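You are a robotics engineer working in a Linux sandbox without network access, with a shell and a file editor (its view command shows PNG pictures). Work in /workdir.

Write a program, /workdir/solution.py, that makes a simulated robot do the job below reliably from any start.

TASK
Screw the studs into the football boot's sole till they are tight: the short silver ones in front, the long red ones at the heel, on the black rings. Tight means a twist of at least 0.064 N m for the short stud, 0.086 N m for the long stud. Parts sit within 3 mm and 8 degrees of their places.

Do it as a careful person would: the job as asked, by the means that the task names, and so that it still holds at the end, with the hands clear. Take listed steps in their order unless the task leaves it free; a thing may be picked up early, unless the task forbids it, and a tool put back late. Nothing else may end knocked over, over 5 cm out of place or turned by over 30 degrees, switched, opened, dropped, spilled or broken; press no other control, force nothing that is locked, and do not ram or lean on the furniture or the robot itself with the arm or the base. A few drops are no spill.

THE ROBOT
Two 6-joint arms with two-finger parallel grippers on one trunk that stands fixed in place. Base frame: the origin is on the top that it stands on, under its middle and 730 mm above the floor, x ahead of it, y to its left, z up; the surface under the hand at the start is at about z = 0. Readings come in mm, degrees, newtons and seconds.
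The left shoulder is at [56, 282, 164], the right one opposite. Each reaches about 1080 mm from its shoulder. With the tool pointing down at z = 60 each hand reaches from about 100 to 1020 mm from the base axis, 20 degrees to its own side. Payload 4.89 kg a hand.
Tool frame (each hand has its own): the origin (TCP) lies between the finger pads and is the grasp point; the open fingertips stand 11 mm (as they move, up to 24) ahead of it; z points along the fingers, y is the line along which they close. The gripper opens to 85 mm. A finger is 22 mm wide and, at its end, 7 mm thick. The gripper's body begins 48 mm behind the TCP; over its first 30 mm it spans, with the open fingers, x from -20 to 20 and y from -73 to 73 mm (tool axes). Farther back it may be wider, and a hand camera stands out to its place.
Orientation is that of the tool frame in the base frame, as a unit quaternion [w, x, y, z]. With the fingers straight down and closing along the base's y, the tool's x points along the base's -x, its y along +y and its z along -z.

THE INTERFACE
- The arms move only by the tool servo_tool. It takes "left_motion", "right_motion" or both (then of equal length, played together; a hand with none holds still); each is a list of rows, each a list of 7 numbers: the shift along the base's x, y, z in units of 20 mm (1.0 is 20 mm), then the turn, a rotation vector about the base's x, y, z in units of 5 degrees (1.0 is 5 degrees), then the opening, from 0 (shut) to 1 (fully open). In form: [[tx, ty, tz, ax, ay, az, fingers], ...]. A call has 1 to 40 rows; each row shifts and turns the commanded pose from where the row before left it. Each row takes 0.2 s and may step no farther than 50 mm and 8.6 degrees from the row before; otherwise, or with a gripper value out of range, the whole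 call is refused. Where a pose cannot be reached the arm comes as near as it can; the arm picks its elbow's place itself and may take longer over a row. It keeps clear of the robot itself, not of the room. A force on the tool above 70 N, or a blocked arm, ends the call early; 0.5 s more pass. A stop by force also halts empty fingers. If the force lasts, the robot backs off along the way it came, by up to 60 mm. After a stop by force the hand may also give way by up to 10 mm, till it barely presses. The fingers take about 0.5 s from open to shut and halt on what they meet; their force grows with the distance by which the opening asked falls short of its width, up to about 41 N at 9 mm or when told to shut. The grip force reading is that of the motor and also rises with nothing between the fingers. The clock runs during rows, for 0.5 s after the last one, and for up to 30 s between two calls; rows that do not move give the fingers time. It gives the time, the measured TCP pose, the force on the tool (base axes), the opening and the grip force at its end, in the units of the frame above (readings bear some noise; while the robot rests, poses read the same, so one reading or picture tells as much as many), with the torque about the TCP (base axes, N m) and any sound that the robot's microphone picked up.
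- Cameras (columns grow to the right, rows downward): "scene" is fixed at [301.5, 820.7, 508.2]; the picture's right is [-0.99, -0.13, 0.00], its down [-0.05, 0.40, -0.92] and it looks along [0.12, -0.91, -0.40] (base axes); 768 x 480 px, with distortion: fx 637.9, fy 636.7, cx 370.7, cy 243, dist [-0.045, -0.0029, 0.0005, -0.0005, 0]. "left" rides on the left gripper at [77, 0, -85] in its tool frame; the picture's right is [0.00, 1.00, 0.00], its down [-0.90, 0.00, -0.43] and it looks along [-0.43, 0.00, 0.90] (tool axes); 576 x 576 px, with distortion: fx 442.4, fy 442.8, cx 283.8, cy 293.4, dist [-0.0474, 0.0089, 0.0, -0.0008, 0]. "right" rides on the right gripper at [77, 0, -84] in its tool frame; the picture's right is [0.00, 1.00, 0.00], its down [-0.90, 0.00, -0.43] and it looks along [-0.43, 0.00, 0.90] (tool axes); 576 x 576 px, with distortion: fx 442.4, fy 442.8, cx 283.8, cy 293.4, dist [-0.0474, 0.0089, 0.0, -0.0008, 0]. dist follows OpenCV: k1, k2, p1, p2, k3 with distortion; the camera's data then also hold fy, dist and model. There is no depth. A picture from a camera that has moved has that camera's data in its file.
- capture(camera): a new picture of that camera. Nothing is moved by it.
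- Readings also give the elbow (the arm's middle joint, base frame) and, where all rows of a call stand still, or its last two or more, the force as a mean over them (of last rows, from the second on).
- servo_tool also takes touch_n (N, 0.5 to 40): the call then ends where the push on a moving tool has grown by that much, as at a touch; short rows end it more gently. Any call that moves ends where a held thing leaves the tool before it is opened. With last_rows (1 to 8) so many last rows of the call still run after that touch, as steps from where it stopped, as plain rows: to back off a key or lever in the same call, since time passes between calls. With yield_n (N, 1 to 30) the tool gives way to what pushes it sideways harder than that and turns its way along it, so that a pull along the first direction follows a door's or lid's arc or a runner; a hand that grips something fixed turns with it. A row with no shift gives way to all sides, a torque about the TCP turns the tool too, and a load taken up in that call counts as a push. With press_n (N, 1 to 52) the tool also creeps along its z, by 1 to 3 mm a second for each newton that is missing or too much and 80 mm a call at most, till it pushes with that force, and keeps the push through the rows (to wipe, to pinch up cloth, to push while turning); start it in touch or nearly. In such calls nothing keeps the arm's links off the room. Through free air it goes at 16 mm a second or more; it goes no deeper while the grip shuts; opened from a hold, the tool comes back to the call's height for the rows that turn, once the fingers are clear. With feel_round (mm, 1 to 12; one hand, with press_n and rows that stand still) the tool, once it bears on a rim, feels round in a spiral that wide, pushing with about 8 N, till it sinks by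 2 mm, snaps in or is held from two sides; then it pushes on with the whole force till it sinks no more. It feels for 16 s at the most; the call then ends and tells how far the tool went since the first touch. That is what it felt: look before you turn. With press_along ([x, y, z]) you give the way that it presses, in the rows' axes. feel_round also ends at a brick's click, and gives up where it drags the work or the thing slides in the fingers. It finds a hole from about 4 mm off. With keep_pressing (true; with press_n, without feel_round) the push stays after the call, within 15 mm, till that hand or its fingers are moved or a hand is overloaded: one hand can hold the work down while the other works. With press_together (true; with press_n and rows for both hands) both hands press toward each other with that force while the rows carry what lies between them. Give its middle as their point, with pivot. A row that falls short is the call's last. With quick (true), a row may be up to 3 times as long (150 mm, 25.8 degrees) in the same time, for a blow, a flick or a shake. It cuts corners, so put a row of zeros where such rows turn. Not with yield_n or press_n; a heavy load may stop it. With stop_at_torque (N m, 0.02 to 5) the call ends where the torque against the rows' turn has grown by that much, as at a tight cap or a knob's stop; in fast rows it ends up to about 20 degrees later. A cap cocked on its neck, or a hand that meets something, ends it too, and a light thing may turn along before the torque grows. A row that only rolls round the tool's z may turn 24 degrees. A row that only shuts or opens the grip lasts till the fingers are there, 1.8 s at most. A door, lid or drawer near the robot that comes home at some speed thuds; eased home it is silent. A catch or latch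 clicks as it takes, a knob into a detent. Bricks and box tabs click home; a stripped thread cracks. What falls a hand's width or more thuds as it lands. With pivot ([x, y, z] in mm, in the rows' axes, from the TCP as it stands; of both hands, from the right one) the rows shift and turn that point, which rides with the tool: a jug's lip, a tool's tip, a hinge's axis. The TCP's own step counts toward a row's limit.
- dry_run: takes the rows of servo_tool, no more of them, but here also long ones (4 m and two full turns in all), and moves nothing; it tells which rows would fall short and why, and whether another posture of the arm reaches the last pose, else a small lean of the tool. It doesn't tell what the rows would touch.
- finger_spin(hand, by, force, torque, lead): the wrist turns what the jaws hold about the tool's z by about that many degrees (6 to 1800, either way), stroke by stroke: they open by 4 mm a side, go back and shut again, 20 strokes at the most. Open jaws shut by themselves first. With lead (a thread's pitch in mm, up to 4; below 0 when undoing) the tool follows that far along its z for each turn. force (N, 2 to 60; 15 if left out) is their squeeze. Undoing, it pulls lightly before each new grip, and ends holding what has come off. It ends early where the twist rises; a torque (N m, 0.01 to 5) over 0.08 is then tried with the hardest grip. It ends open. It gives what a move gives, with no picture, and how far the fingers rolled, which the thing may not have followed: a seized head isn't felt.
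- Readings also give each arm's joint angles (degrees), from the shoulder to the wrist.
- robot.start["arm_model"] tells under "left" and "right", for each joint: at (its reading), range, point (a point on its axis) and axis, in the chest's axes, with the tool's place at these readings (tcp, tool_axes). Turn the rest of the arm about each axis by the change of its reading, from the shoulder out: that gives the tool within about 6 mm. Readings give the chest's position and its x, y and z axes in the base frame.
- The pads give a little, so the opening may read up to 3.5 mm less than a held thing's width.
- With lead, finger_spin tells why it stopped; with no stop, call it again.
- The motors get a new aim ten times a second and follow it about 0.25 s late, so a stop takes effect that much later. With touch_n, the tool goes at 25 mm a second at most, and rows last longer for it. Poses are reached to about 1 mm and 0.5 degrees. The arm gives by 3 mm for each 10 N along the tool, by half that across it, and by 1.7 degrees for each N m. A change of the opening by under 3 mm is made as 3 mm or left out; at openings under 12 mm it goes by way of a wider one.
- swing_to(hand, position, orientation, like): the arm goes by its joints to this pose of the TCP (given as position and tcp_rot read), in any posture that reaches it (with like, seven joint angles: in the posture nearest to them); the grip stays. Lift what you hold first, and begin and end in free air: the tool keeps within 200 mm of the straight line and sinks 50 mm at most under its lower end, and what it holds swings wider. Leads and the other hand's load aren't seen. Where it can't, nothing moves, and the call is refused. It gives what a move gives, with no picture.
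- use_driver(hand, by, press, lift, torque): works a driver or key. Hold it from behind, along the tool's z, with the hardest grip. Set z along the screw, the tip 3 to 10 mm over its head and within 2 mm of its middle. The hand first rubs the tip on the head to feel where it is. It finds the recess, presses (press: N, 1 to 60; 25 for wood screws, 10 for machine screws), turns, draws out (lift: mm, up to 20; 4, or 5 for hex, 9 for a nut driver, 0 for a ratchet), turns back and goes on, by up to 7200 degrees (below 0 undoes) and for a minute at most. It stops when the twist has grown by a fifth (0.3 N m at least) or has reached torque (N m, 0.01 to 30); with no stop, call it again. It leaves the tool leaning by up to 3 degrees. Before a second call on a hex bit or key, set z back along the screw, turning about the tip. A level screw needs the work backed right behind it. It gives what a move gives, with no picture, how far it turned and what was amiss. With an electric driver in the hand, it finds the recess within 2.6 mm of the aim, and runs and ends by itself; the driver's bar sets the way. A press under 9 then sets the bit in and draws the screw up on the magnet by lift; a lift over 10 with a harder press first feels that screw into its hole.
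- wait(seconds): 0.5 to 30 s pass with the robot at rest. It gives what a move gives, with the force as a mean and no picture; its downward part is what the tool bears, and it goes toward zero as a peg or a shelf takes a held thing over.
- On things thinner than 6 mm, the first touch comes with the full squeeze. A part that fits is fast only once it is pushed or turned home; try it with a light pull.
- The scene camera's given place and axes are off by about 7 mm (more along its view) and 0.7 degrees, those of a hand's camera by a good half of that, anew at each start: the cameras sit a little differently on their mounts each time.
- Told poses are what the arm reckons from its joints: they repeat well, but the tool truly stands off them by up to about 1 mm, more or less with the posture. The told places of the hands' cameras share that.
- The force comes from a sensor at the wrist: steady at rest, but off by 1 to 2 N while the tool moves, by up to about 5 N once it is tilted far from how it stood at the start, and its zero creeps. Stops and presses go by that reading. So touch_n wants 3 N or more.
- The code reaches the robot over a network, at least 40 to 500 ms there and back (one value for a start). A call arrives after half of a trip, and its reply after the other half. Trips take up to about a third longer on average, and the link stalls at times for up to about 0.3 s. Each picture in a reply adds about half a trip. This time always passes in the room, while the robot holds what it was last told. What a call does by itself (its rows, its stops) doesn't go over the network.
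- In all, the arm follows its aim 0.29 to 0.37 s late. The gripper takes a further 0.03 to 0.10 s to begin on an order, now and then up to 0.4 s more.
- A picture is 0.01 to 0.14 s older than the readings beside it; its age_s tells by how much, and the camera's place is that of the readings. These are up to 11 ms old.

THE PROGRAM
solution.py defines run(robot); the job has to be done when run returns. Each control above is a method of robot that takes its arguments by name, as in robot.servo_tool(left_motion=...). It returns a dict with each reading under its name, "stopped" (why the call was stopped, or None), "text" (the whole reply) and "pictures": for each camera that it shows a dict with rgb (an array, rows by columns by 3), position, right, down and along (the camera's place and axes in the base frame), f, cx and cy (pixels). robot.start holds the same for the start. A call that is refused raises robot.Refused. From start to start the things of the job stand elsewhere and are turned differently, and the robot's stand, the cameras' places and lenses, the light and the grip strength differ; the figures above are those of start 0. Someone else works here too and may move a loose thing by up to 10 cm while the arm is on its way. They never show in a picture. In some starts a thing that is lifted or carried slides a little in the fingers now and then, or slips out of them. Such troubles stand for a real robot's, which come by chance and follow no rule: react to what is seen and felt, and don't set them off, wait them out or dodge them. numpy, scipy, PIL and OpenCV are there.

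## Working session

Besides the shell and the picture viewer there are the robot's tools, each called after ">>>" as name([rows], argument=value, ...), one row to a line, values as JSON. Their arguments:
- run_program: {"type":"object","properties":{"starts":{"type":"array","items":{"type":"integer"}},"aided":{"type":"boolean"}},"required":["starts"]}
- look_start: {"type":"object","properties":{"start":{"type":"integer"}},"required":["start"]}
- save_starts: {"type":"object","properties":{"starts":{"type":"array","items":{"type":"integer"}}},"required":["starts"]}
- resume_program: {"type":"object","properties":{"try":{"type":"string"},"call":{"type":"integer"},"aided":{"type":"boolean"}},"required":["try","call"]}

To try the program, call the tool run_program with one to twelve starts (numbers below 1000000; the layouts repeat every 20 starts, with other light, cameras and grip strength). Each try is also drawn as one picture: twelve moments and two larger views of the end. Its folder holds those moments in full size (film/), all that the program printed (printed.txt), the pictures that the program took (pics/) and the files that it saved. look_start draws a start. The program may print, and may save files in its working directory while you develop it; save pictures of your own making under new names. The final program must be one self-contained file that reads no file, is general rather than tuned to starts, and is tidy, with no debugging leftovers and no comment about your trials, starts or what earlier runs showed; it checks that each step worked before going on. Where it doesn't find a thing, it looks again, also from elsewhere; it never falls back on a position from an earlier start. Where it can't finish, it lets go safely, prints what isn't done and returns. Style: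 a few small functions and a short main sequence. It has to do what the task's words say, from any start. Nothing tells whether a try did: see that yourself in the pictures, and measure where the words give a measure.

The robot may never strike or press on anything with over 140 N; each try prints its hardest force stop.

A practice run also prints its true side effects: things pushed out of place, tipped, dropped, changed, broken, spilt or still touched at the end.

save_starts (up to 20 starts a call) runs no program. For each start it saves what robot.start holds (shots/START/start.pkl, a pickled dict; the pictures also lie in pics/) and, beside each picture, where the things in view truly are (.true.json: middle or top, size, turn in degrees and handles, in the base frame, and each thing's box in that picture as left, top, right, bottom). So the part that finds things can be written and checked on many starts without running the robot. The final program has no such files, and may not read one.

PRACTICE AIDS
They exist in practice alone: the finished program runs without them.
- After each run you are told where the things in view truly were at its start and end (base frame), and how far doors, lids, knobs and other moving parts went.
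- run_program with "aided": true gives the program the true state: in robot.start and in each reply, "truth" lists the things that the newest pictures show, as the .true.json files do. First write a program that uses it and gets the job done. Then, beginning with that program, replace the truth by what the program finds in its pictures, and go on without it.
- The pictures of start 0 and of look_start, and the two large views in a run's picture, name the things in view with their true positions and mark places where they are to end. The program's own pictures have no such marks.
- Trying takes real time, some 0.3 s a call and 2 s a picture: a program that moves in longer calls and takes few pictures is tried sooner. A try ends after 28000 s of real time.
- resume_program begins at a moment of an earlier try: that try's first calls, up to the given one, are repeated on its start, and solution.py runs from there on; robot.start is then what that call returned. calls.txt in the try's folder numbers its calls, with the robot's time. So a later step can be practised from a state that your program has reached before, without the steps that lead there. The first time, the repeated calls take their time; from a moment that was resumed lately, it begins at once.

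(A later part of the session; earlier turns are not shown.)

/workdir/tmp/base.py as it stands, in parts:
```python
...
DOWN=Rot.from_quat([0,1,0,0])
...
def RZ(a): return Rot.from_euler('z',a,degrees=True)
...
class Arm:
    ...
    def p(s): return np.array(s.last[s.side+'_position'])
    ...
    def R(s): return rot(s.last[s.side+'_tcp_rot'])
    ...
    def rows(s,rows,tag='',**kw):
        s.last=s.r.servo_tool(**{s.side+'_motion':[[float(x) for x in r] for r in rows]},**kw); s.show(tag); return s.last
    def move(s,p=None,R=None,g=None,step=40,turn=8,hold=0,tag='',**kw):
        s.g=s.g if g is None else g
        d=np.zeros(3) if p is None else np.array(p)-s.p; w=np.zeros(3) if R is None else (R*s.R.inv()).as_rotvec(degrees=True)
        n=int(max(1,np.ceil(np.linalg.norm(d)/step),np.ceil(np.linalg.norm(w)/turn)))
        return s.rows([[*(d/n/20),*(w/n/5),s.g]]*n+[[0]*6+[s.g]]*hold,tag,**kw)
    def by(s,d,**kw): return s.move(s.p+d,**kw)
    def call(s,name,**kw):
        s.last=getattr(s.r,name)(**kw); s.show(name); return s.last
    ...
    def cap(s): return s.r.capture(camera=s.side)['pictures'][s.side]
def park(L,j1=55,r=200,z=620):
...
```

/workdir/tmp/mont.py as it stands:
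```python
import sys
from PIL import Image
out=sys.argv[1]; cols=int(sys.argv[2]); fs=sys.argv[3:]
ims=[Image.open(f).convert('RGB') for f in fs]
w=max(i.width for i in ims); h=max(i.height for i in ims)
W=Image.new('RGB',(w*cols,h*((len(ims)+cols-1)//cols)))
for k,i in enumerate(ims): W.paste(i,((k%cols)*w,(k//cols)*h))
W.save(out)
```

```bash
cd /workdir; cat tmp/base.py > solution.py; cat >> solution.py <<'EOF'
def run(robot):
    L=Arm(robot,'left'); R=Arm(robot,'right')
    park(L)
    R.move([369.6,-80,150],DOWN,g=0.35)
    R.move([369.6,-80,60],DOWN); R.move([369.6,-80,42],DOWN,step=5)
    R.move(g=0,hold=2); R.cap()
    R.by([0,0,20],step=5); R.by([0,0,140])
    S=RZ(-142).apply([22.26,-29.48,0])+[310.6,176.85,0]
    print(S)
    R.move(S+[0,0,190],DOWN); R.move(S+[0,0,150],DOWN); R.move(S+[0,0,150],DOWN); R.cap()
    R.call('wait',seconds=1)
    for i in range(12):
        R.rows([[0,0,-0.05,0,0,0,0]]+[[0]*7]*2)
        if abs(R.last['right_wrist_force'][2])>6: break
    R.cap()
    for i in range(8):
        R.rows([[0,0,0,0,0,-3,0]]*2+[[0]*7]*2)
        if R.last['right_joint angles'][-1]>145: break
    R.cap()
EOF
```

```text
(no output)
```

>>> run_program(starts=[0], aided=true)

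```text
start 0: the program ran to its end; ended at 40 s after 28 calls; force stops 0; side effects: stud3 is still touched; picture: runs/007_start0/film.png
truly, at the start (base frame, mm): boot cradle middle [310.0, 177.0, 58.0], turned -142.0 degrees; spacer ring middle [321.0, -166.0, 26.0], turned -90.0 degrees; spacer ring middle [369.0, -166.0, 26.0], turned -90.0 degrees; short stud middle [321.0, -36.0, 20.0], turned -90.0 degrees; short stud middle [369.0, -36.0, 20.0], turned -90.0 degrees; short stud middle [321.0, -80.0, 20.0], turned -90.0 degrees; short stud middle [369.0, -80.0, 20.0], turned -90.0 degrees; long stud middle [321.0, -124.0, 22.0], turned -90.0 degrees; long stud middle [369.0, -124.0, 22.0], turned -90.0 degrees; boot stud leaflet middle [668.0, 29.0, 133.0], turned -99.0 degrees; pink t-shirt middle [699.0, 463.0, 46.0], its own corners (two of the hem, then the upper outer ends) [[797.0, 421.0, 2.0], [765.0, 439.0, 2.0], [796.0, 503.0, 31.0], [794.0, 489.0, 4.0]], the middle of its top edge [640.0, 485.0, 79.0], 12% lying open; stud block middle [345.0, -100.0, 14.0], turned -90.0 degrees
truly, at the end (base frame, mm): boot cradle middle [309.0, 177.0, 58.0], turned -142.0 degrees; spacer ring middle [321.0, -166.0, 26.0], turned -90.0 degrees; spacer ring middle [369.0, -166.0, 26.0], turned -90.0 degrees; short stud middle [321.0, -36.0, 20.0], turned -90.0 degrees; short stud middle [369.0, -36.0, 20.0], turned -90.0 degrees; short stud middle [321.0, -80.0, 20.0], turned -90.0 degrees; short stud middle [274.0, 186.0, 121.0], turned -180.0 degrees; long stud middle [369.0, -124.0, 22.0], turned -90.0 degrees; stud block middle [345.0, -100.0, 14.0], turned -90.0 degrees; boot stud leaflet middle [668.0, 29.0, 133.0], turned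 -99.0 degrees
2] [ 0.   0.  -0.1] F [-0.1, 0.0, -0.3] T [0.02, -0.01, 0.0] op 29.9 0.1 j6 30.9
 r t 8.8 [369.1, -80.4, 60.5] [0.  0.1 0. ] F [-0.2, -0.3, 0.2] T [0.04, -0.03, 0.01] op 29.9 0.0 j6 30.8
 r t 10.3 [369.7, -80.2, 42.7] [0. 0. 0.] F [0.0, -0.4, 0.1] T [0.05, 0.01, 0.02] op 29.9 0.1 j6 30.7
 r t 11.8 [369.6, -80.2, 42.7] [0. 0. 0.] F [0.0, -0.4, 0.1] T [0.06, -0.01, 0.01] op 16.0 41.2 j6 30.7
 r t 13.5 [369.8, -80.1, 62.6] [0. 0. 0.] F [-0.3, 0.5, -0.3] T [-0.08, -0.06, -0.01] op 16.0 40.8 j6 30.7
 r t 15.0 [369.4, -80.4, 202.1] [0.  0.1 0. ] F [0.2, 0.3, -0.5] T [-0.05, 0.01, -0.02] op 16.0 40.9 j6 30.7
[274.91 186.38   0.  ]
 r t 17.6 [275.0, 187.2, 190.4] [0.  0.  0.1] F [0.2, -0.4, 0.2] T [0.06, 0.01, 0.0] op 16.0 41.0 j6 58.5
 r t 18.7 [275.6, 186.1, 149.6] [ 0.  -0.3  0. ] F [-0.4, -0.3, 0.5] T [0.05, -0.04, 0.02] op 16.0 41.0 j6 58.6
 r t 19.6 [275.4, 186.3, 149.9] [0.  0.1 0. ] F [-0.5, -0.5, 0.1] T [0.07, -0.07, 0.0] op 16.0 40.7 j6 58.4
wait r t 21.4 [275.4, 186.2, 149.9] [0.  0.1 0. ] F [-0.6, -0.4, 0.1] T [0.07, -0.1, 0.0] op 16.0 40.2 j6 58.4
 r t 22.7 [275.2, 186.3, 148.8] [0.  0.1 0. ] F [-0.3, -0.4, 0.1] T [0.05, -0.03, 0.01] op 16.0 40.7 j6 58.4
 r t 24.0 [275.3, 186.2, 147.9] [0.  0.1 0. ] F [-0.4, -0.4, 0.2] T [0.05, -0.05, 0.0] op 16.0 41.4 j6 58.4
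 r t 25.3 [275.1, 186.0, 146.7] [0.  0.1 0. ] F [-0.5, -0.2, 0.0] T [0.03, -0.07, 0.0] op 16.0 40.4 j6 58.4
 r t 26.7 [275.2, 186.2, 145.8] [0.  0.1 0. ] F [-0.5, 0.0, 0.1] T [-0.01, -0.08, 0.01] op 16.0 40.8 j6 58.4
 r t 28.0 [275.1, 186.0, 144.6] [0.  0.1 0. ] F [-0.4, 0.0, 0.0] T [0.0, -0.06, 0.02] op 16.0 41.1 j6 58.4
 r t 29.3 [275.2, 186.0, 144.7] [0.  0.1 0. ] F [-0.3, -0.1, 0.0] T [0.01, -0.05, 0.01] op 16.0 40.8 j6 58.4
 r t 30.7 [275.1, 186.4, 143.4] [0.  0.1 0. ] F [-1.7, 1.8, -0.1] T [0.04, -0.09, 0.02] op 16.0 41.0 j6 58.4
 r t 32.0 [275.1, 186.5, 143.4] [0.  0.1 0. ] F [-1.3, 0.0, 3.0] T [0.02, -0.09, 0.03] op 16.0 40.8 j6 58.4
 r t 33.3 [275.1, 186.5, 143.4] [0.  0.1 0. ] F [-1.6, -0.7, 5.2] T [0.0, -0.07, 0.02] op 16.0 41.2 j6 58.4
 r t 34.6 [275.1, 186.5, 143.4] [0.  0.1 0. ] F [-1.9, -1.1, 7.5] T [-0.03, -0.05, 0.02] op 16.0 40.9 j6 58.5
 r t 36.3 [275.0, 186.2, 143.3] [-29.8   0.1  -0. ] F [-1.8, -1.9, 7.1] T [0.05, -0.04, 0.02] op 16.0 40.8 j6 88.2
 r t 37.9 [274.8, 185.9, 143.3] [-59.7   0.2   0. ] F [-1.3, -1.2, 7.5] T [-0.04, 0.04, 0.02] op 16.0 41.0 j6 118.2
 r t 39.4 [274.4, 185.9, 143.4] [-89.8   0.2   0. ] F [-2.2, -1.2, 8.1] T [0.0, -0.06, 0.01] op 16.0 40.5 j6 148.2
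```

```bash
cd /workdir; d=$(ls -d runs/* | tail -1); echo $d; cat $d/printed.txt | head -12 | cut -c1-300; python3 tmp/mont.py tmp/a.png 4 $(ls $d/pics/*.png | tail -n +4)
```

```text
runs/007_start0
park l t 5.1 [64.2, 180.1, 619.3] [-53.2   0.1   0.2] F [0.2, 0.3, 0.3] T [-0.02, 0.06, 0.0] op 85.3 0.0 j6 2.0
[55.2, -20.9, 0.0, 60.9, 39.8, 90.2, 2.0]
 r t 7.4 [369.9, -79.7, 149.2] [ 0.   0.  -0.1] F [-0.1, 0.0, -0.3] T [0.02, -0.01, 0.0] op 29.9 0.1 j6 30.9
 r t 8.8 [369.1, -80.4, 60.5] [0.  0.1 0. ] F [-0.2, -0.3, 0.2] T [0.04, -0.03, 0.01] op 29.9 0.0 j6 30.8
 r t 10.3 [369.7, -80.2, 42.7] [0. 0. 0.] F [0.0, -0.4, 0.1] T [0.05, 0.01, 0.02] op 29.9 0.1 j6 30.7
 r t 11.8 [369.6, -80.2, 42.7] [0. 0. 0.] F [0.0, -0.4, 0.1] T [0.06, -0.01, 0.01] op 16.0 41.2 j6 30.7
 r t 13.5 [369.8, -80.1, 62.6] [0. 0. 0.] F [-0.3, 0.5, -0.3] T [-0.08, -0.06, -0.01] op 16.0 40.8 j6 30.7
 r t 15.0 [369.4, -80.4, 202.1] [0.  0.1 0. ] F [0.2, 0.3, -0.5] T [-0.05, 0.01, -0.02] op 16.0 40.9 j6 30.7
[274.91 186.38   0.  ]
 r t 17.6 [275.0, 187.2, 190.4] [0.  0.  0.1] F [0.2, -0.4, 0.2] T [0.06, 0.01, 0.0] op 16.0 41.0 j6 58.5
 r t 18.7 [275.6, 186.1, 149.6] [ 0.  -0.3  0. ] F [-0.4, -0.3, 0.5] T [0.05, -0.04, 0.02] op 16.0 41.0 j6 58.6
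 r t 19.6 [275.4, 186.3, 149.9] [0.  0.1 0. ] F [-0.5, -0.5, 0.1] T [0.07, -0.07, 0.0] op 16.0 40.7 j6 58.4
```

View /workdir/tmp/a.png

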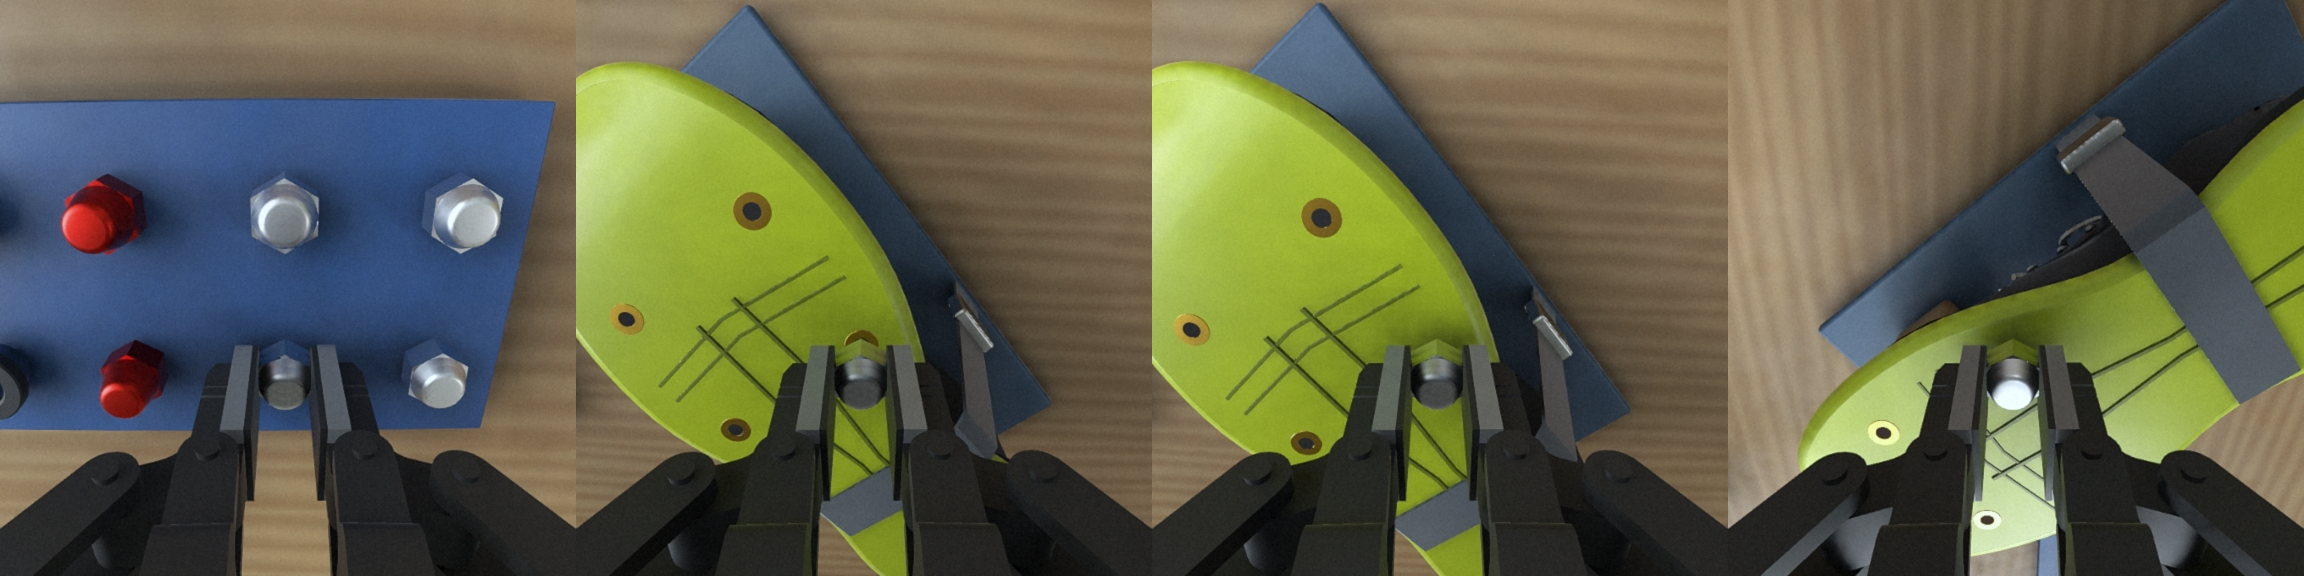

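```bash
cd /workdir; cat tmp/base.py > solution.py; cat >> solution.py <<'EOF'
def run(robot):
    L=Arm(robot,'left'); R=Arm(robot,'right')
    park(L)
    R.move([369.6,-80,150],DOWN,g=0.35)
    R.move([369.6,-80,60],DOWN); R.move([369.6,-80,42],DOWN,step=5)
    R.move(g=0,hold=2)
    R.by([0,0,20],step=5); R.by([0,0,140])
    S=RZ(-142).apply([22.26,-29.48,0])+[310.6,176.85,0]
    R.move(S+[0,0,190],RZ(100)*DOWN); R.move(S+[0,0,150],RZ(220)*DOWN); R.move(S+[0,0,147],RZ(220)*DOWN)
    R.rows([[0]*7]*5,press_n=5)
    for i in range(12):
        R.rows([[0,0,0,0,0,-3,0]]*2+[[0]*7]*2,press_n=5)
        if R.last['right_joint angles'][-1]>145: break
    R.cap()
    R.by([0,0,0.5])
    R.move(g=0.3,hold=2); R.cap()
    R.by([0,0,30]); R.cap()
EOF
```

```text
(no output)
```

>>> run_program(starts=[0], aided=true)

```text
start 0: the program ran to its end; ended at 46 s after 28 calls; force stops 0; side effects: none; picture: runs/008_start0/film.png
truly, at the start (base frame, mm): boot cradle middle [310.0, 177.0, 58.0], turned -142.0 degrees; spacer ring middle [321.0, -166.0, 26.0], turned -90.0 degrees; spacer ring middle [369.0, -166.0, 26.0], turned -90.0 degrees; short stud middle [321.0, -36.0, 20.0], turned -90.0 degrees; short stud middle [369.0, -36.0, 20.0], turned -90.0 degrees; short stud middle [321.0, -80.0, 20.0], turned -90.0 degrees; short stud middle [369.0, -80.0, 20.0], turned -90.0 degrees; long stud middle [321.0, -124.0, 22.0], turned -90.0 degrees; long stud middle [369.0, -124.0, 22.0], turned -90.0 degrees; boot stud leaflet middle [668.0, 29.0, 133.0], turned -99.0 degrees; pink t-shirt middle [699.0, 463.0, 46.0], its own corners (two of the hem, then the upper outer ends) [[797.0, 421.0, 2.0], [765.0, 439.0, 2.0], [796.0, 503.0, 31.0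], [794.0, 489.0, 4.0]], the middle of its top edge [640.0, 485.0, 79.0], 12% lying open; stud block middle [345.0, -100.0, 14.0], turned -90.0 degrees
truly, at the end (base frame, mm): boot cradle middle [310.0, 177.0, 58.0], turned -142.0 degrees; spacer ring middle [321.0, -166.0, 26.0], turned -90.0 degrees; spacer ring middle [369.0, -166.0, 26.0], turned -90.0 degrees; short stud middle [321.0, -36.0, 20.0], turned -90.0 degrees; short stud middle [369.0, -36.0, 20.0], turned -90.0 degrees; short stud middle [321.0, -80.0, 20.0], turned -90.0 degrees; short stud middle [274.0, 186.0, 120.0], turned 160.0 degrees; long stud middle [321.0, -124.0, 22.0], turned -90.0 degrees; long stud middle [369.0, -124.0, 22.0], turned -90.0 degrees; stud block middle [345.0, -100.0, 14.0], turned -90.0 degrees; boot stud leaflet middle [668.0, 29.0, 133.0], turned -99.0 degrees
80.2, 42.7] [0. 0. 0.] F [0.0, -0.4, 0.1] T [0.05, 0.01, 0.02] op 29.9 0.1 j6 30.7
 r t 11.8 [369.6, -80.2, 42.7] [0. 0. 0.] F [0.0, -0.4, 0.1] T [0.06, -0.01, 0.01] op 16.0 41.2 j6 30.7
 r t 13.3 [369.7, -80.2, 62.4] [0.  0.  0.1] F [-0.7, 0.3, -0.3] T [-0.04, -0.11, -0.01] op 16.0 40.9 j6 30.7
 r t 14.9 [369.6, -80.2, 202.1] [0.  0.1 0. ] F [-0.3, 0.0, -0.5] T [0.01, -0.05, -0.03] op 16.0 40.4 j6 30.7
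 r t 18.3 [274.8, 186.5, 190.3] [100.   -0.4   0. ] F [-0.5, -0.3, -0.3] T [0.05, -0.09, 0.0] op 16.0 41.1 j6 -41.6
 r t 22.2 [274.9, 187.2, 150.5] [-140.     0.1    0.1] F [-0.3, -0.2, 0.7] T [0.01, -0.03, 0.01] op 16.0 40.4 j6 -161.4
 r t 23.1 [274.9, 185.9, 147.3] [-140.     0.     0.3] F [0.0, 0.1, 0.6] T [-0.01, 0.02, 0.02] op 16.0 40.5 j6 -161.5
 r t 24.9 [274.3, 186.1, 143.4] [-140.    -0.     0.1] F [-4.1, -1.1, 5.6] T [-0.02, -0.04, 0.01] op 16.0 40.9 j6 -161.5
 r t 26.4 [274.3, 186.2, 143.3] [-170.2    0.    -0.2] F [-3.7, 2.1, 5.2] T [-0.01, -0.03, 0.01] op 16.0 40.8 j6 -131.4
 r t 27.9 [274.3, 186.2, 143.2] [160.1   0.1  -0.4] F [-3.8, 2.0, 4.8] T [0.01, -0.01, 0.01] op 16.0 40.8 j6 -101.6
 r t 29.5 [274.4, 186.3, 143.1] [130.   -0.2  -0.2] F [-3.7, 2.3, 4.8] T [0.02, -0.04, 0.02] op 16.0 40.9 j6 -71.5
 r t 31.0 [274.5, 186.4, 143.0] [100.1  -0.1  -0.2] F [-1.0, 2.6, 4.8] T [0.19, -0.01, 0.03] op 16.0 40.7 j6 -41.6
 r t 32.5 [274.6, 186.3, 143.0] [70.  -0.3 -0. ] F [-1.1, 2.9, 5.1] T [0.01, 0.0, 0.0] op 16.0 40.7 j6 -11.5
 r t 34.1 [274.6, 186.3, 142.9] [40.2 -0.2 -0.1] F [-1.7, 2.9, 4.6] T [0.13, -0.08, -0.01] op 16.0 40.8 j6 18.4
 r t 35.6 [274.7, 186.3, 142.8] [ 9.9 -0.   0.1] F [-1.3, -0.4, 4.4] T [0.08, -0.04, 0.02] op 16.0 41.0 j6 48.5
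 r t 37.1 [274.7, 186.2, 142.7] [-19.8   0.    0.2] F [-0.8, -0.5, 5.1] T [-0.04, 0.0, 0.01] op 16.0 40.8 j6 78.3
 r t 38.6 [274.6, 186.2, 142.7] [-49.9  -0.    0.3] F [-1.5, -0.5, 5.0] T [-0.02, -0.05, 0.03] op 16.0 41.3 j6 108.4
 r t 40.2 [274.6, 186.2, 142.6] [-79.9   0.2   0.1] F [-1.2, -1.2, 5.2] T [0.08, -0.05, 0.01] op 16.0 41.1 j6 138.4
 r t 41.7 [274.5, 186.2, 142.5] [-109.8    0.2   -0. ] F [-1.2, -0.5, 5.1] T [-0.03, -0.03, 0.01] op 16.0 40.7 j6 168.3
 r t 42.8 [274.5, 186.2, 142.5] [-110.     0.2   -0. ] F [-0.9, -0.2, 3.2] T [0.0, -0.07, 0.0] op 16.0 40.8 j6 168.3
 r t 44.3 [274.6, 186.3, 141.5] [-110.     0.2   -0. ] F [-0.8, -0.2, 0.2] T [0.04, -0.12, 0.0] op 25.8 0.1 j6 168.3
 r t 45.4 [274.8, 185.4, 171.6] [-110.     0.2   -0. ] F [-0.7, -0.5, 0.1] T [0.07, -0.1, -0.02] op 25.8 0.0 j6 168.3
```

```bash
cd /workdir; d=$(ls -d runs/* | tail -1); echo $d; cat $d/printed.txt | tail -n +8| head -12 | cut -c1-300; cat $d/calls.txt | tail -12; python3 tmp/mont.py tmp/a.png 3 $(ls $d/pics/*.png | tail -n +4)
```

```text
runs/008_start0
 r t 14.9 [369.6, -80.2, 202.1] [0.  0.1 0. ] F [-0.3, 0.0, -0.5] T [0.01, -0.05, -0.03] op 16.0 40.4 j6 30.7
 r t 18.3 [274.8, 186.5, 190.3] [100.   -0.4   0. ] F [-0.5, -0.3, -0.3] T [0.05, -0.09, 0.0] op 16.0 41.1 j6 -41.6
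 r t 22.2 [274.9, 187.2, 150.5] [-140.     0.1    0.1] F [-0.3, -0.2, 0.7] T [0.01, -0.03, 0.01] op 16.0 40.4 j6 -161.4
 r t 23.1 [274.9, 185.9, 147.3] [-140.     0.     0.3] F [0.0, 0.1, 0.6] T [-0.01, 0.02, 0.02] op 16.0 40.5 j6 -161.5
 r t 24.9 [274.3, 186.1, 143.4] [-140.    -0.     0.1] F [-4.1, -1.1, 5.6] T [-0.02, -0.04, 0.01] op 16.0 40.9 j6 -161.5
 r t 26.4 [274.3, 186.2, 143.3] [-170.2    0.    -0.2] F [-3.7, 2.1, 5.2] T [-0.01, -0.03, 0.01] op 16.0 40.8 j6 -131.4
 r t 27.9 [274.3, 186.2, 143.2] [160.1   0.1  -0.4] F [-3.8, 2.0, 4.8] T [0.01, -0.01, 0.01] op 16.0 40.8 j6 -101.6
 r t 29.5 [274.4, 186.3, 143.1] [130.   -0.2  -0.2] F [-3.7, 2.3, 4.8] T [0.02, -0.04, 0.02] op 16.0 40.9 j6 -71.5
 r t 31.0 [274.5, 186.4, 143.0] [100.1  -0.1  -0.2] F [-1.0, 2.6, 4.8] T [0.19, -0.01, 0.03] op 16.0 40.7 j6 -41.6
 r t 32.5 [274.6, 186.3, 143.0] [70.  -0.3 -0. ] F [-1.1, 2.9, 5.1] T [0.01, 0.0, 0.0] op 16.0 40.7 j6 -11.5
 r t 34.1 [274.6, 186.3, 142.9] [40.2 -0.2 -0.1] F [-1.7, 2.9, 4.6] T [0.13, -0.08, -0.01] op 16.0 40.8 j6 18.4
 r t 35.6 [274.7, 186.3, 142.8] [ 9.9 -0.   0.1] F [-1.3, -0.4, 4.4] T [0.08, -0.04, 0.02] op 16.0 41.0 j6 48.5
17 34.1 s servo_tool
18 35.6 s servo_tool
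19 37.1 s servo_tool
20 38.6 s servo_tool
21 40.2 s servo_tool
22 41.7 s servo_tool
23 41.8 s capture
24 42.8 s servo_tool
25 44.3 s servo_tool
26 44.4 s capture
27 45.4 s servo_tool
28 45.5 s capture
```

View /workdir/tmp/a.png

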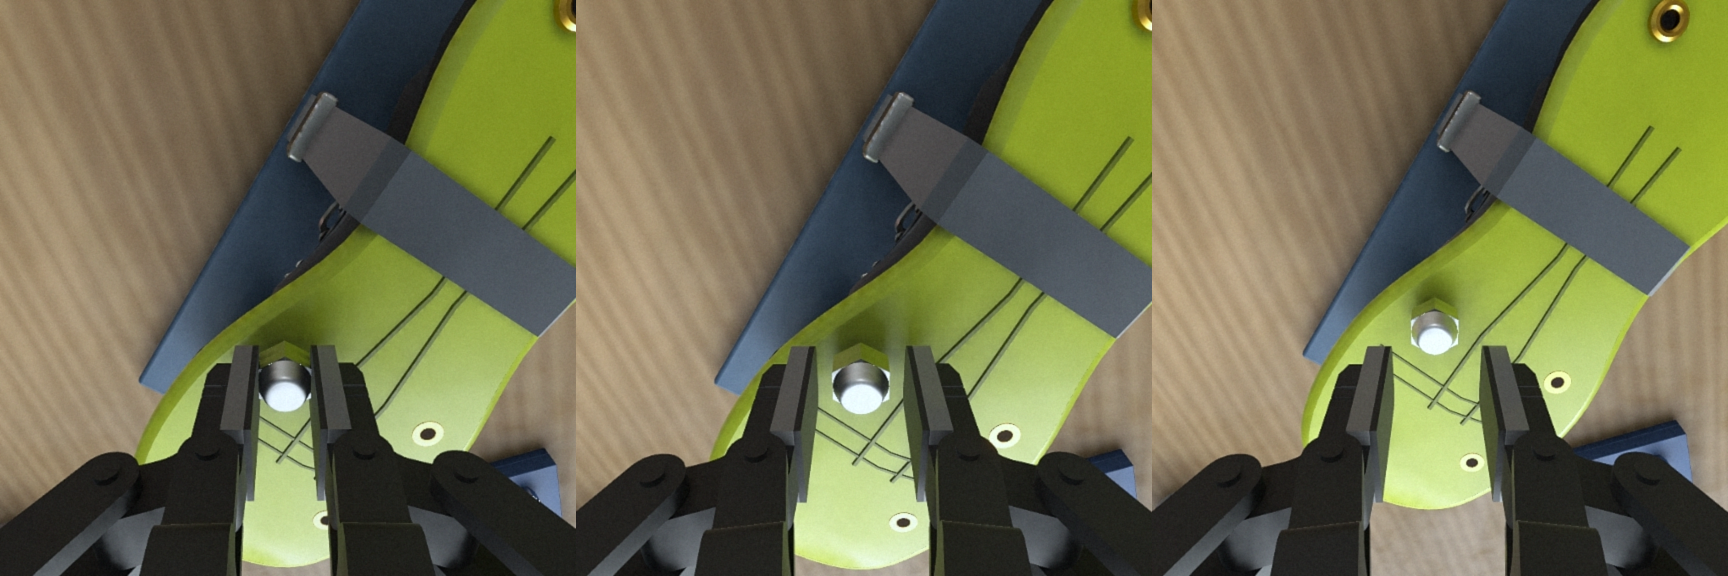

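```bash
cd /workdir; cat tmp/base.py > solution.py; cat >> solution.py <<'EOF'
def run(robot):
    R=Arm(robot,'right',g=0.3)
    R.move(R.p,RZ(-110+120)*DOWN)
    R.by([0,0,1])
    for i in range(3):
        R.call('finger_spin',hand='right',by=1080,torque=0.06,lead=1.0)
        R.cap()
    print(R.last['text'])
EOF
```

```text
(no output)
```

>>> resume_program(try="runs/008_start0", call=25, aided=true)

```text
start 0: the program ran to its end; ended at 187 s after 8 calls; force stops 0; side effects: none; picture: runs/009_start0/film.png
truly, at the start (base frame, mm): boot cradle middle [310.0, 177.0, 58.0], turned -142.0 degrees; spacer ring middle [321.0, -166.0, 26.0], turned -90.0 degrees; spacer ring middle [369.0, -166.0, 26.0], turned -90.0 degrees; short stud middle [321.0, -36.0, 20.0], turned -90.0 degrees; short stud middle [369.0, -36.0, 20.0], turned -90.0 degrees; short stud middle [321.0, -80.0, 20.0], turned -90.0 degrees; short stud middle [369.0, -80.0, 20.0], turned -90.0 degrees; long stud middle [321.0, -124.0, 22.0], turned -90.0 degrees; long stud middle [369.0, -124.0, 22.0], turned -90.0 degrees; boot stud leaflet middle [668.0, 29.0, 133.0], turned -99.0 degrees; pink t-shirt middle [699.0, 463.0, 46.0], its own corners (two of the hem, then the upper outer ends) [[797.0, 421.0, 2.0], [765.0, 439.0, 2.0], [796.0, 503.0, 31.0], [794.0, 489.0, 4.0]], the middle of its top edge [640.0, 485.0, 79.0], 12% lying open; stud block middle [345.0, -100.0, 14.0], turned -90.0 degrees
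truly, at the end (base frame, mm): boot cradle middle [310.0, 177.0, 58.0], turned -142.0 degrees; spacer ring middle [369.0, -166.0, 26.0], turned -90.0 degrees; short stud middle [321.0, -36.0, 20.0], turned -90.0 degrees; short stud middle [369.0, -36.0, 20.0], turned -90.0 degrees; short stud middle [321.0, -80.0, 20.0], turned -90.0 degrees; short stud middle [274.0, 186.0, 116.0], turned 143.0 degrees; long stud middle [369.0, -124.0, 22.0], turned -90.0 degrees; stud block middle [345.0, -100.0, 14.0], turned -90.0 degrees; boot stud leaflet middle [668.0, 29.0, 133.0], turned -99.0 degrees
 r t 48.0 [275.0, 186.4, 141.1] [10.  -0.4  0.2] F [-0.4, -0.1, 0.3] T [0.02, -0.06, 0.01] op 25.8 0.0 j6 48.5
 r t 49.0 [274.8, 186.1, 142.2] [ 9.9 -0.4  0.2] F [-0.9, -0.2, -0.1] T [0.05, -0.13, 0.0] op 25.8 0.0 j6 48.6
finger_spin r t 109.6 [274.7, 186.3, 139.4] [-90.2  -0.6  -0.7] F [-0.7, -0.2, -0.1] T [0.03, -0.11, -0.01] op 24.8 0.0 j6 148.4
     ['fingers rolled: 1000.0', 'strokes: 7']
finger_spin r t 175.6 [274.7, 186.6, 136.6] [55.   1.3 -0.2] F [-0.9, -1.0, -0.2] T [0.14, -0.12, 0.0] op 24.8 0.1 j6 3.5
     ['fingers rolled: 768.0', 'strokes: 7', 'stopped: the twist at the wrist rose to the torque asked for']
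finger_spin r t 186.9 [274.8, 186.7, 136.7] [53.7  1.3 -0.1] F [-0.9, -0.4, -0.3] T [0.06, -0.14, 0.01] op 24.8 0.1 j6 4.7
     ['fingers rolled: 1.0', 'strokes: 2', 'stopped: the twist at the wrist rose to the torque asked for']
time: 186.9
left_position: [64.4, 180.2, 619.4]
left_tcp_rot: [-0.001, 0.447, 0.895, 0.001]
left_wrist_force: [0.0, -0.1, 0.4]
left_mean force: [0.07, -0.02, 0.29]
left_torque: [0.03, 0.02, -0.02]
left_opening: 85.3
left_finger_force: 0.1
left_joint angles: [55.0, -20.9, 0.0, 60.8, 39.8, 90.0, 1.9]
left_elbow: [-33.0, 539.9, 561.1]
right_position: [274.8, 186.7, 136.7]
right_tcp_rot: [-0.01, -0.452, 0.892, -0.006]
right_wrist_force: [-0.9, -0.4, -0.3]
right_mean force: [-0.86, -0.52, -0.18]
right_torque: [0.06, -0.14, 0.01]
right_opening: 24.8
right_finger_force: 0.1
right_joint angles: [58.5, 25.2, 0.0, 90.2, 114.0, 90.0, 4.7]
right_elbow: [148.1, -262.0, 549.2]
chest position: [-0.0, -0.0, 164.0]
chest axes: [[1.0, 0.0, 0.0], [0.0, 1.0, 0.0], [0.0, 0.0, 1.0]]
fingers rolled: 1.0
strokes: 2
stopped: the twist at the wrist rose to the torque asked for
```

```bash
cd /workdir; cat runs/009_start0/calls.txt | tail -9; cat tmp/base.py > solution.py; cat >> solution.py <<'EOF'
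def run(robot):
    R=Arm(robot,'right',g=0.3)
    R.move([274.7,186.3,139],RZ(53)*DOWN)
    R.move(g=0,hold=2)
    def st(a):
        R.last=robot.servo_tool(right_motion=[[0,0,0,0,0,-a/5,0]]+[[0]*7]*2)
        tz=[R.last['right_torque'][2]]
        for k in range(2):
            l=robot.wait(seconds=0.5); tz.append(l['right_torque'][2])
        extra=[x for x in R.last['text'].split('\n') if not x.startswith(('left_','right_','chest','time','right joints','left joints'))]
        print(R.last['right_joint angles'][-1],R.p[2],tz,R.last['right_wrist_force'],R.last['right_opening'],extra)
    st(0); st(-10); st(-10); st(-10)
    for i in range(14): st(3)
    for i in range(20): st(6)
EOF
```

```text
25 44.3 s servo_tool
26 48.0 s servo_tool
27 49.0 s servo_tool
28 109.6 s finger_spin
29 109.7 s capture
30 175.6 s finger_spin
31 175.6 s capture
32 186.9 s finger_spin
33 187.0 s capture
```

>>> resume_program(try="runs/009_start0", call=30, aided=true)

```text
start 0: the program ran to its end; ended at 313 s after 116 calls; force stops 0; side effects: stud3 is still touched; picture: runs/010_start0/film.png
truly, at the start (base frame, mm): boot cradle middle [310.0, 177.0, 58.0], turned -142.0 degrees; spacer ring middle [321.0, -166.0, 26.0], turned -90.0 degrees; spacer ring middle [369.0, -166.0, 26.0], turned -90.0 degrees; short stud middle [321.0, -36.0, 20.0], turned -90.0 degrees; short stud middle [369.0, -36.0, 20.0], turned -90.0 degrees; short stud middle [321.0, -80.0, 20.0], turned -90.0 degrees; short stud middle [369.0, -80.0, 20.0], turned -90.0 degrees; long stud middle [321.0, -124.0, 22.0], turned -90.0 degrees; long stud middle [369.0, -124.0, 22.0], turned -90.0 degrees; boot stud leaflet middle [668.0, 29.0, 133.0], turned -99.0 degrees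; pink t-shirt middle [699.0, 463.0, 46.0], its own corners (two of the hem, then the upper outer ends) [[797.0, 421.0, 2.0], [765.0, 439.0, 2.0], [796.0, 503.0, 31.0], [794.0, 489.0, 4.0]], the middle of its top edge [640.0, 485.0, 79.0], 12% lying open; stud block middle [345.0, -100.0, 14.0], turned -90.0 degrees
truly, at the end (base frame, mm): boot cradle middle [310.0, 177.0, 58.0], turned -142.0 degrees; spacer ring middle [321.0, -166.0, 26.0], turned -90.0 degrees; spacer ring middle [369.0, -166.0, 26.0], turned -90.0 degrees; short stud middle [321.0, -36.0, 20.0], turned -90.0 degrees; short stud middle [369.0, -36.0, 20.0], turned -90.0 degrees; short stud middle [321.0, -80.0, 20.0], turned -90.0 degrees; short stud middle [274.0, 186.0, 116.0], turned 130.0 degrees; long stud middle [321.0, -124.0, 22.0], turned -90.0 degrees; long stud middle [369.0, -124.0, 22.0], turned -90.0 degrees; stud block middle [345.0, -100.0, 14.0], turned -90.0 degrees; boot stud leaflet middle [668.0, 29.0, 133.0], turned -99.0 degrees
 r t 176.5 [274.3, 186.3, 138.7] [53.   0.2  0.1] F [-0.6, -0.6, -0.1] T [0.08, -0.09, -0.01] op 24.8 0.1 j6 5.4
 r t 178.0 [274.4, 186.3, 138.9] [53.1  0.2  0.1] F [-0.4, -0.5, 0.4] T [0.04, -0.11, 0.02] op 16.0 40.5 j6 5.3
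5.3 138.9 [0.02, 0.02, 0.02] [-0.1, -0.8, 0.5] 16.0 []
-4.6 138.9 [-0.03, -0.02, -0.02] [-0.7, -0.2, -0.2] 16.0 []
-14.5 138.9 [-0.01, 0.0, 0.0] [-0.6, -0.2, -0.1] 16.0 []
-24.4 139.0 [-0.01, -0.01, 0.0] [-0.6, -0.6, -0.7] 16.0 []
-21.8 138.9 [0.01, 0.01, 0.0] [-0.4, -0.8, -0.6] 16.0 []
-18.6 138.9 [0.01, 0.01, 0.01] [-0.3, -0.3, -0.5] 16.0 []
-15.8 138.9 [-0.01, 0.0, 0.0] [-0.7, -0.5, -0.7] 16.0 []
-12.5 138.9 [0.0, -0.01, 0.0] [-1.2, -0.7, -0.3] 16.0 []
-9.8 138.9 [0.0, 0.0, 0.0] [-0.7, -0.4, -0.1] 16.0 []
-6.7 138.9 [0.02, 0.02, 0.01] [-0.5, -0.5, 0.0] 16.0 []
-3.7 138.9 [0.02, 0.02, 0.03] [-0.8, -0.6, 0.0] 16.0 []
-0.9 138.9 [0.05, 0.05, 0.05] [-0.4, -0.8, 0.0] 16.0 []
2.4 138.9 [0.05, 0.04, 0.04] [-0.3, -0.8, -0.6] 16.0 []
5.3 138.9 [0.07, 0.06, 0.06] [-0.2, -0.9, -0.4] 16.0 []
8.2 138.9 [0.09, 0.09, 0.07] [-0.1, -0.4, -0.3] 16.0 []
11.2 138.9 [0.09, 0.09, 0.08] [-0.2, -0.4, -0.3] 16.0 []
14.2 138.9 [0.1, 0.11, 0.09] [-0.5, -0.6, -0.1] 16.0 []
17.1 138.9 [0.11, 0.1, 0.1] [-0.1, -0.7, -0.3] 16.0 []
22.7 138.8 [0.43, 0.31, 0.35] [0.0, -1.5, -0.3] 16.3 []
28.6 138.8 [0.42, 0.39, 0.43] [-0.3, -0.7, -0.2] 17.3 []
34.3 138.8 [0.44, 0.38, 0.36] [-0.3, -0.9, 0.2] 18.0 []
40.5 138.8 [0.36, 0.34, 0.32] [-0.4, -0.2, 0.1] 18.4 []
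46.7 138.8 [0.28, 0.28, 0.18] [-0.8, -0.6, 0.5] 18.4 []
52.7 138.7 [0.19, 0.18, 0.18] [-0.5, -0.5, 0.1] 18.4 []
59.0 138.7 [0.13, 0.1, 0.1] [-0.8, -0.7, 0.0] 18.0 []
65.4 138.7 [0.03, 0.02, -0.05] [-0.3, -0.7, -0.1] 17.7 []
71.3 138.7 [-0.13, -0.14, -0.14] [-0.2, -0.6, -0.2] 16.7 []
77.3 138.7 [-0.03, -0.06, -0.07] [-0.7, -0.5, -0.2] 16.0 []
82.3 138.7 [0.43, 0.3, 0.31] [-3.5, 2.5, -0.1] 16.3 []
88.9 138.7 [0.37, 0.39, 0.37] [-0.1, -0.7, 0.2] 17.3 []
94.5 138.7 [0.41, 0.34, 0.41] [0.0, 2.6, -0.3] 18.0 []
100.7 138.7 [0.37, 0.35, 0.35] [-0.2, 3.7, 0.1] 18.4 []
107.0 138.7 [0.21, 0.25, 0.17] [-0.9, -0.6, 0.1] 18.4 []
112.9 138.8 [0.21, 0.13, 0.09] [-0.8, -0.5, 0.2] 18.4 []
118.9 138.9 [0.13, 0.11, 0.1] [-0.7, -0.4, 0.2] 18.0 []
125.3 139.0 [-0.03, -0.05, -0.04] [-0.5, 0.2, 0.0] 17.7 []
131.4 139.1 [-0.12, -0.12, -0.12] [-0.3, -0.2, 0.0] 16.7 []
137.3 139.2 [-0.07, -0.1, -0.11] [-1.4, -1.0, 0.0] 16.0 []
```

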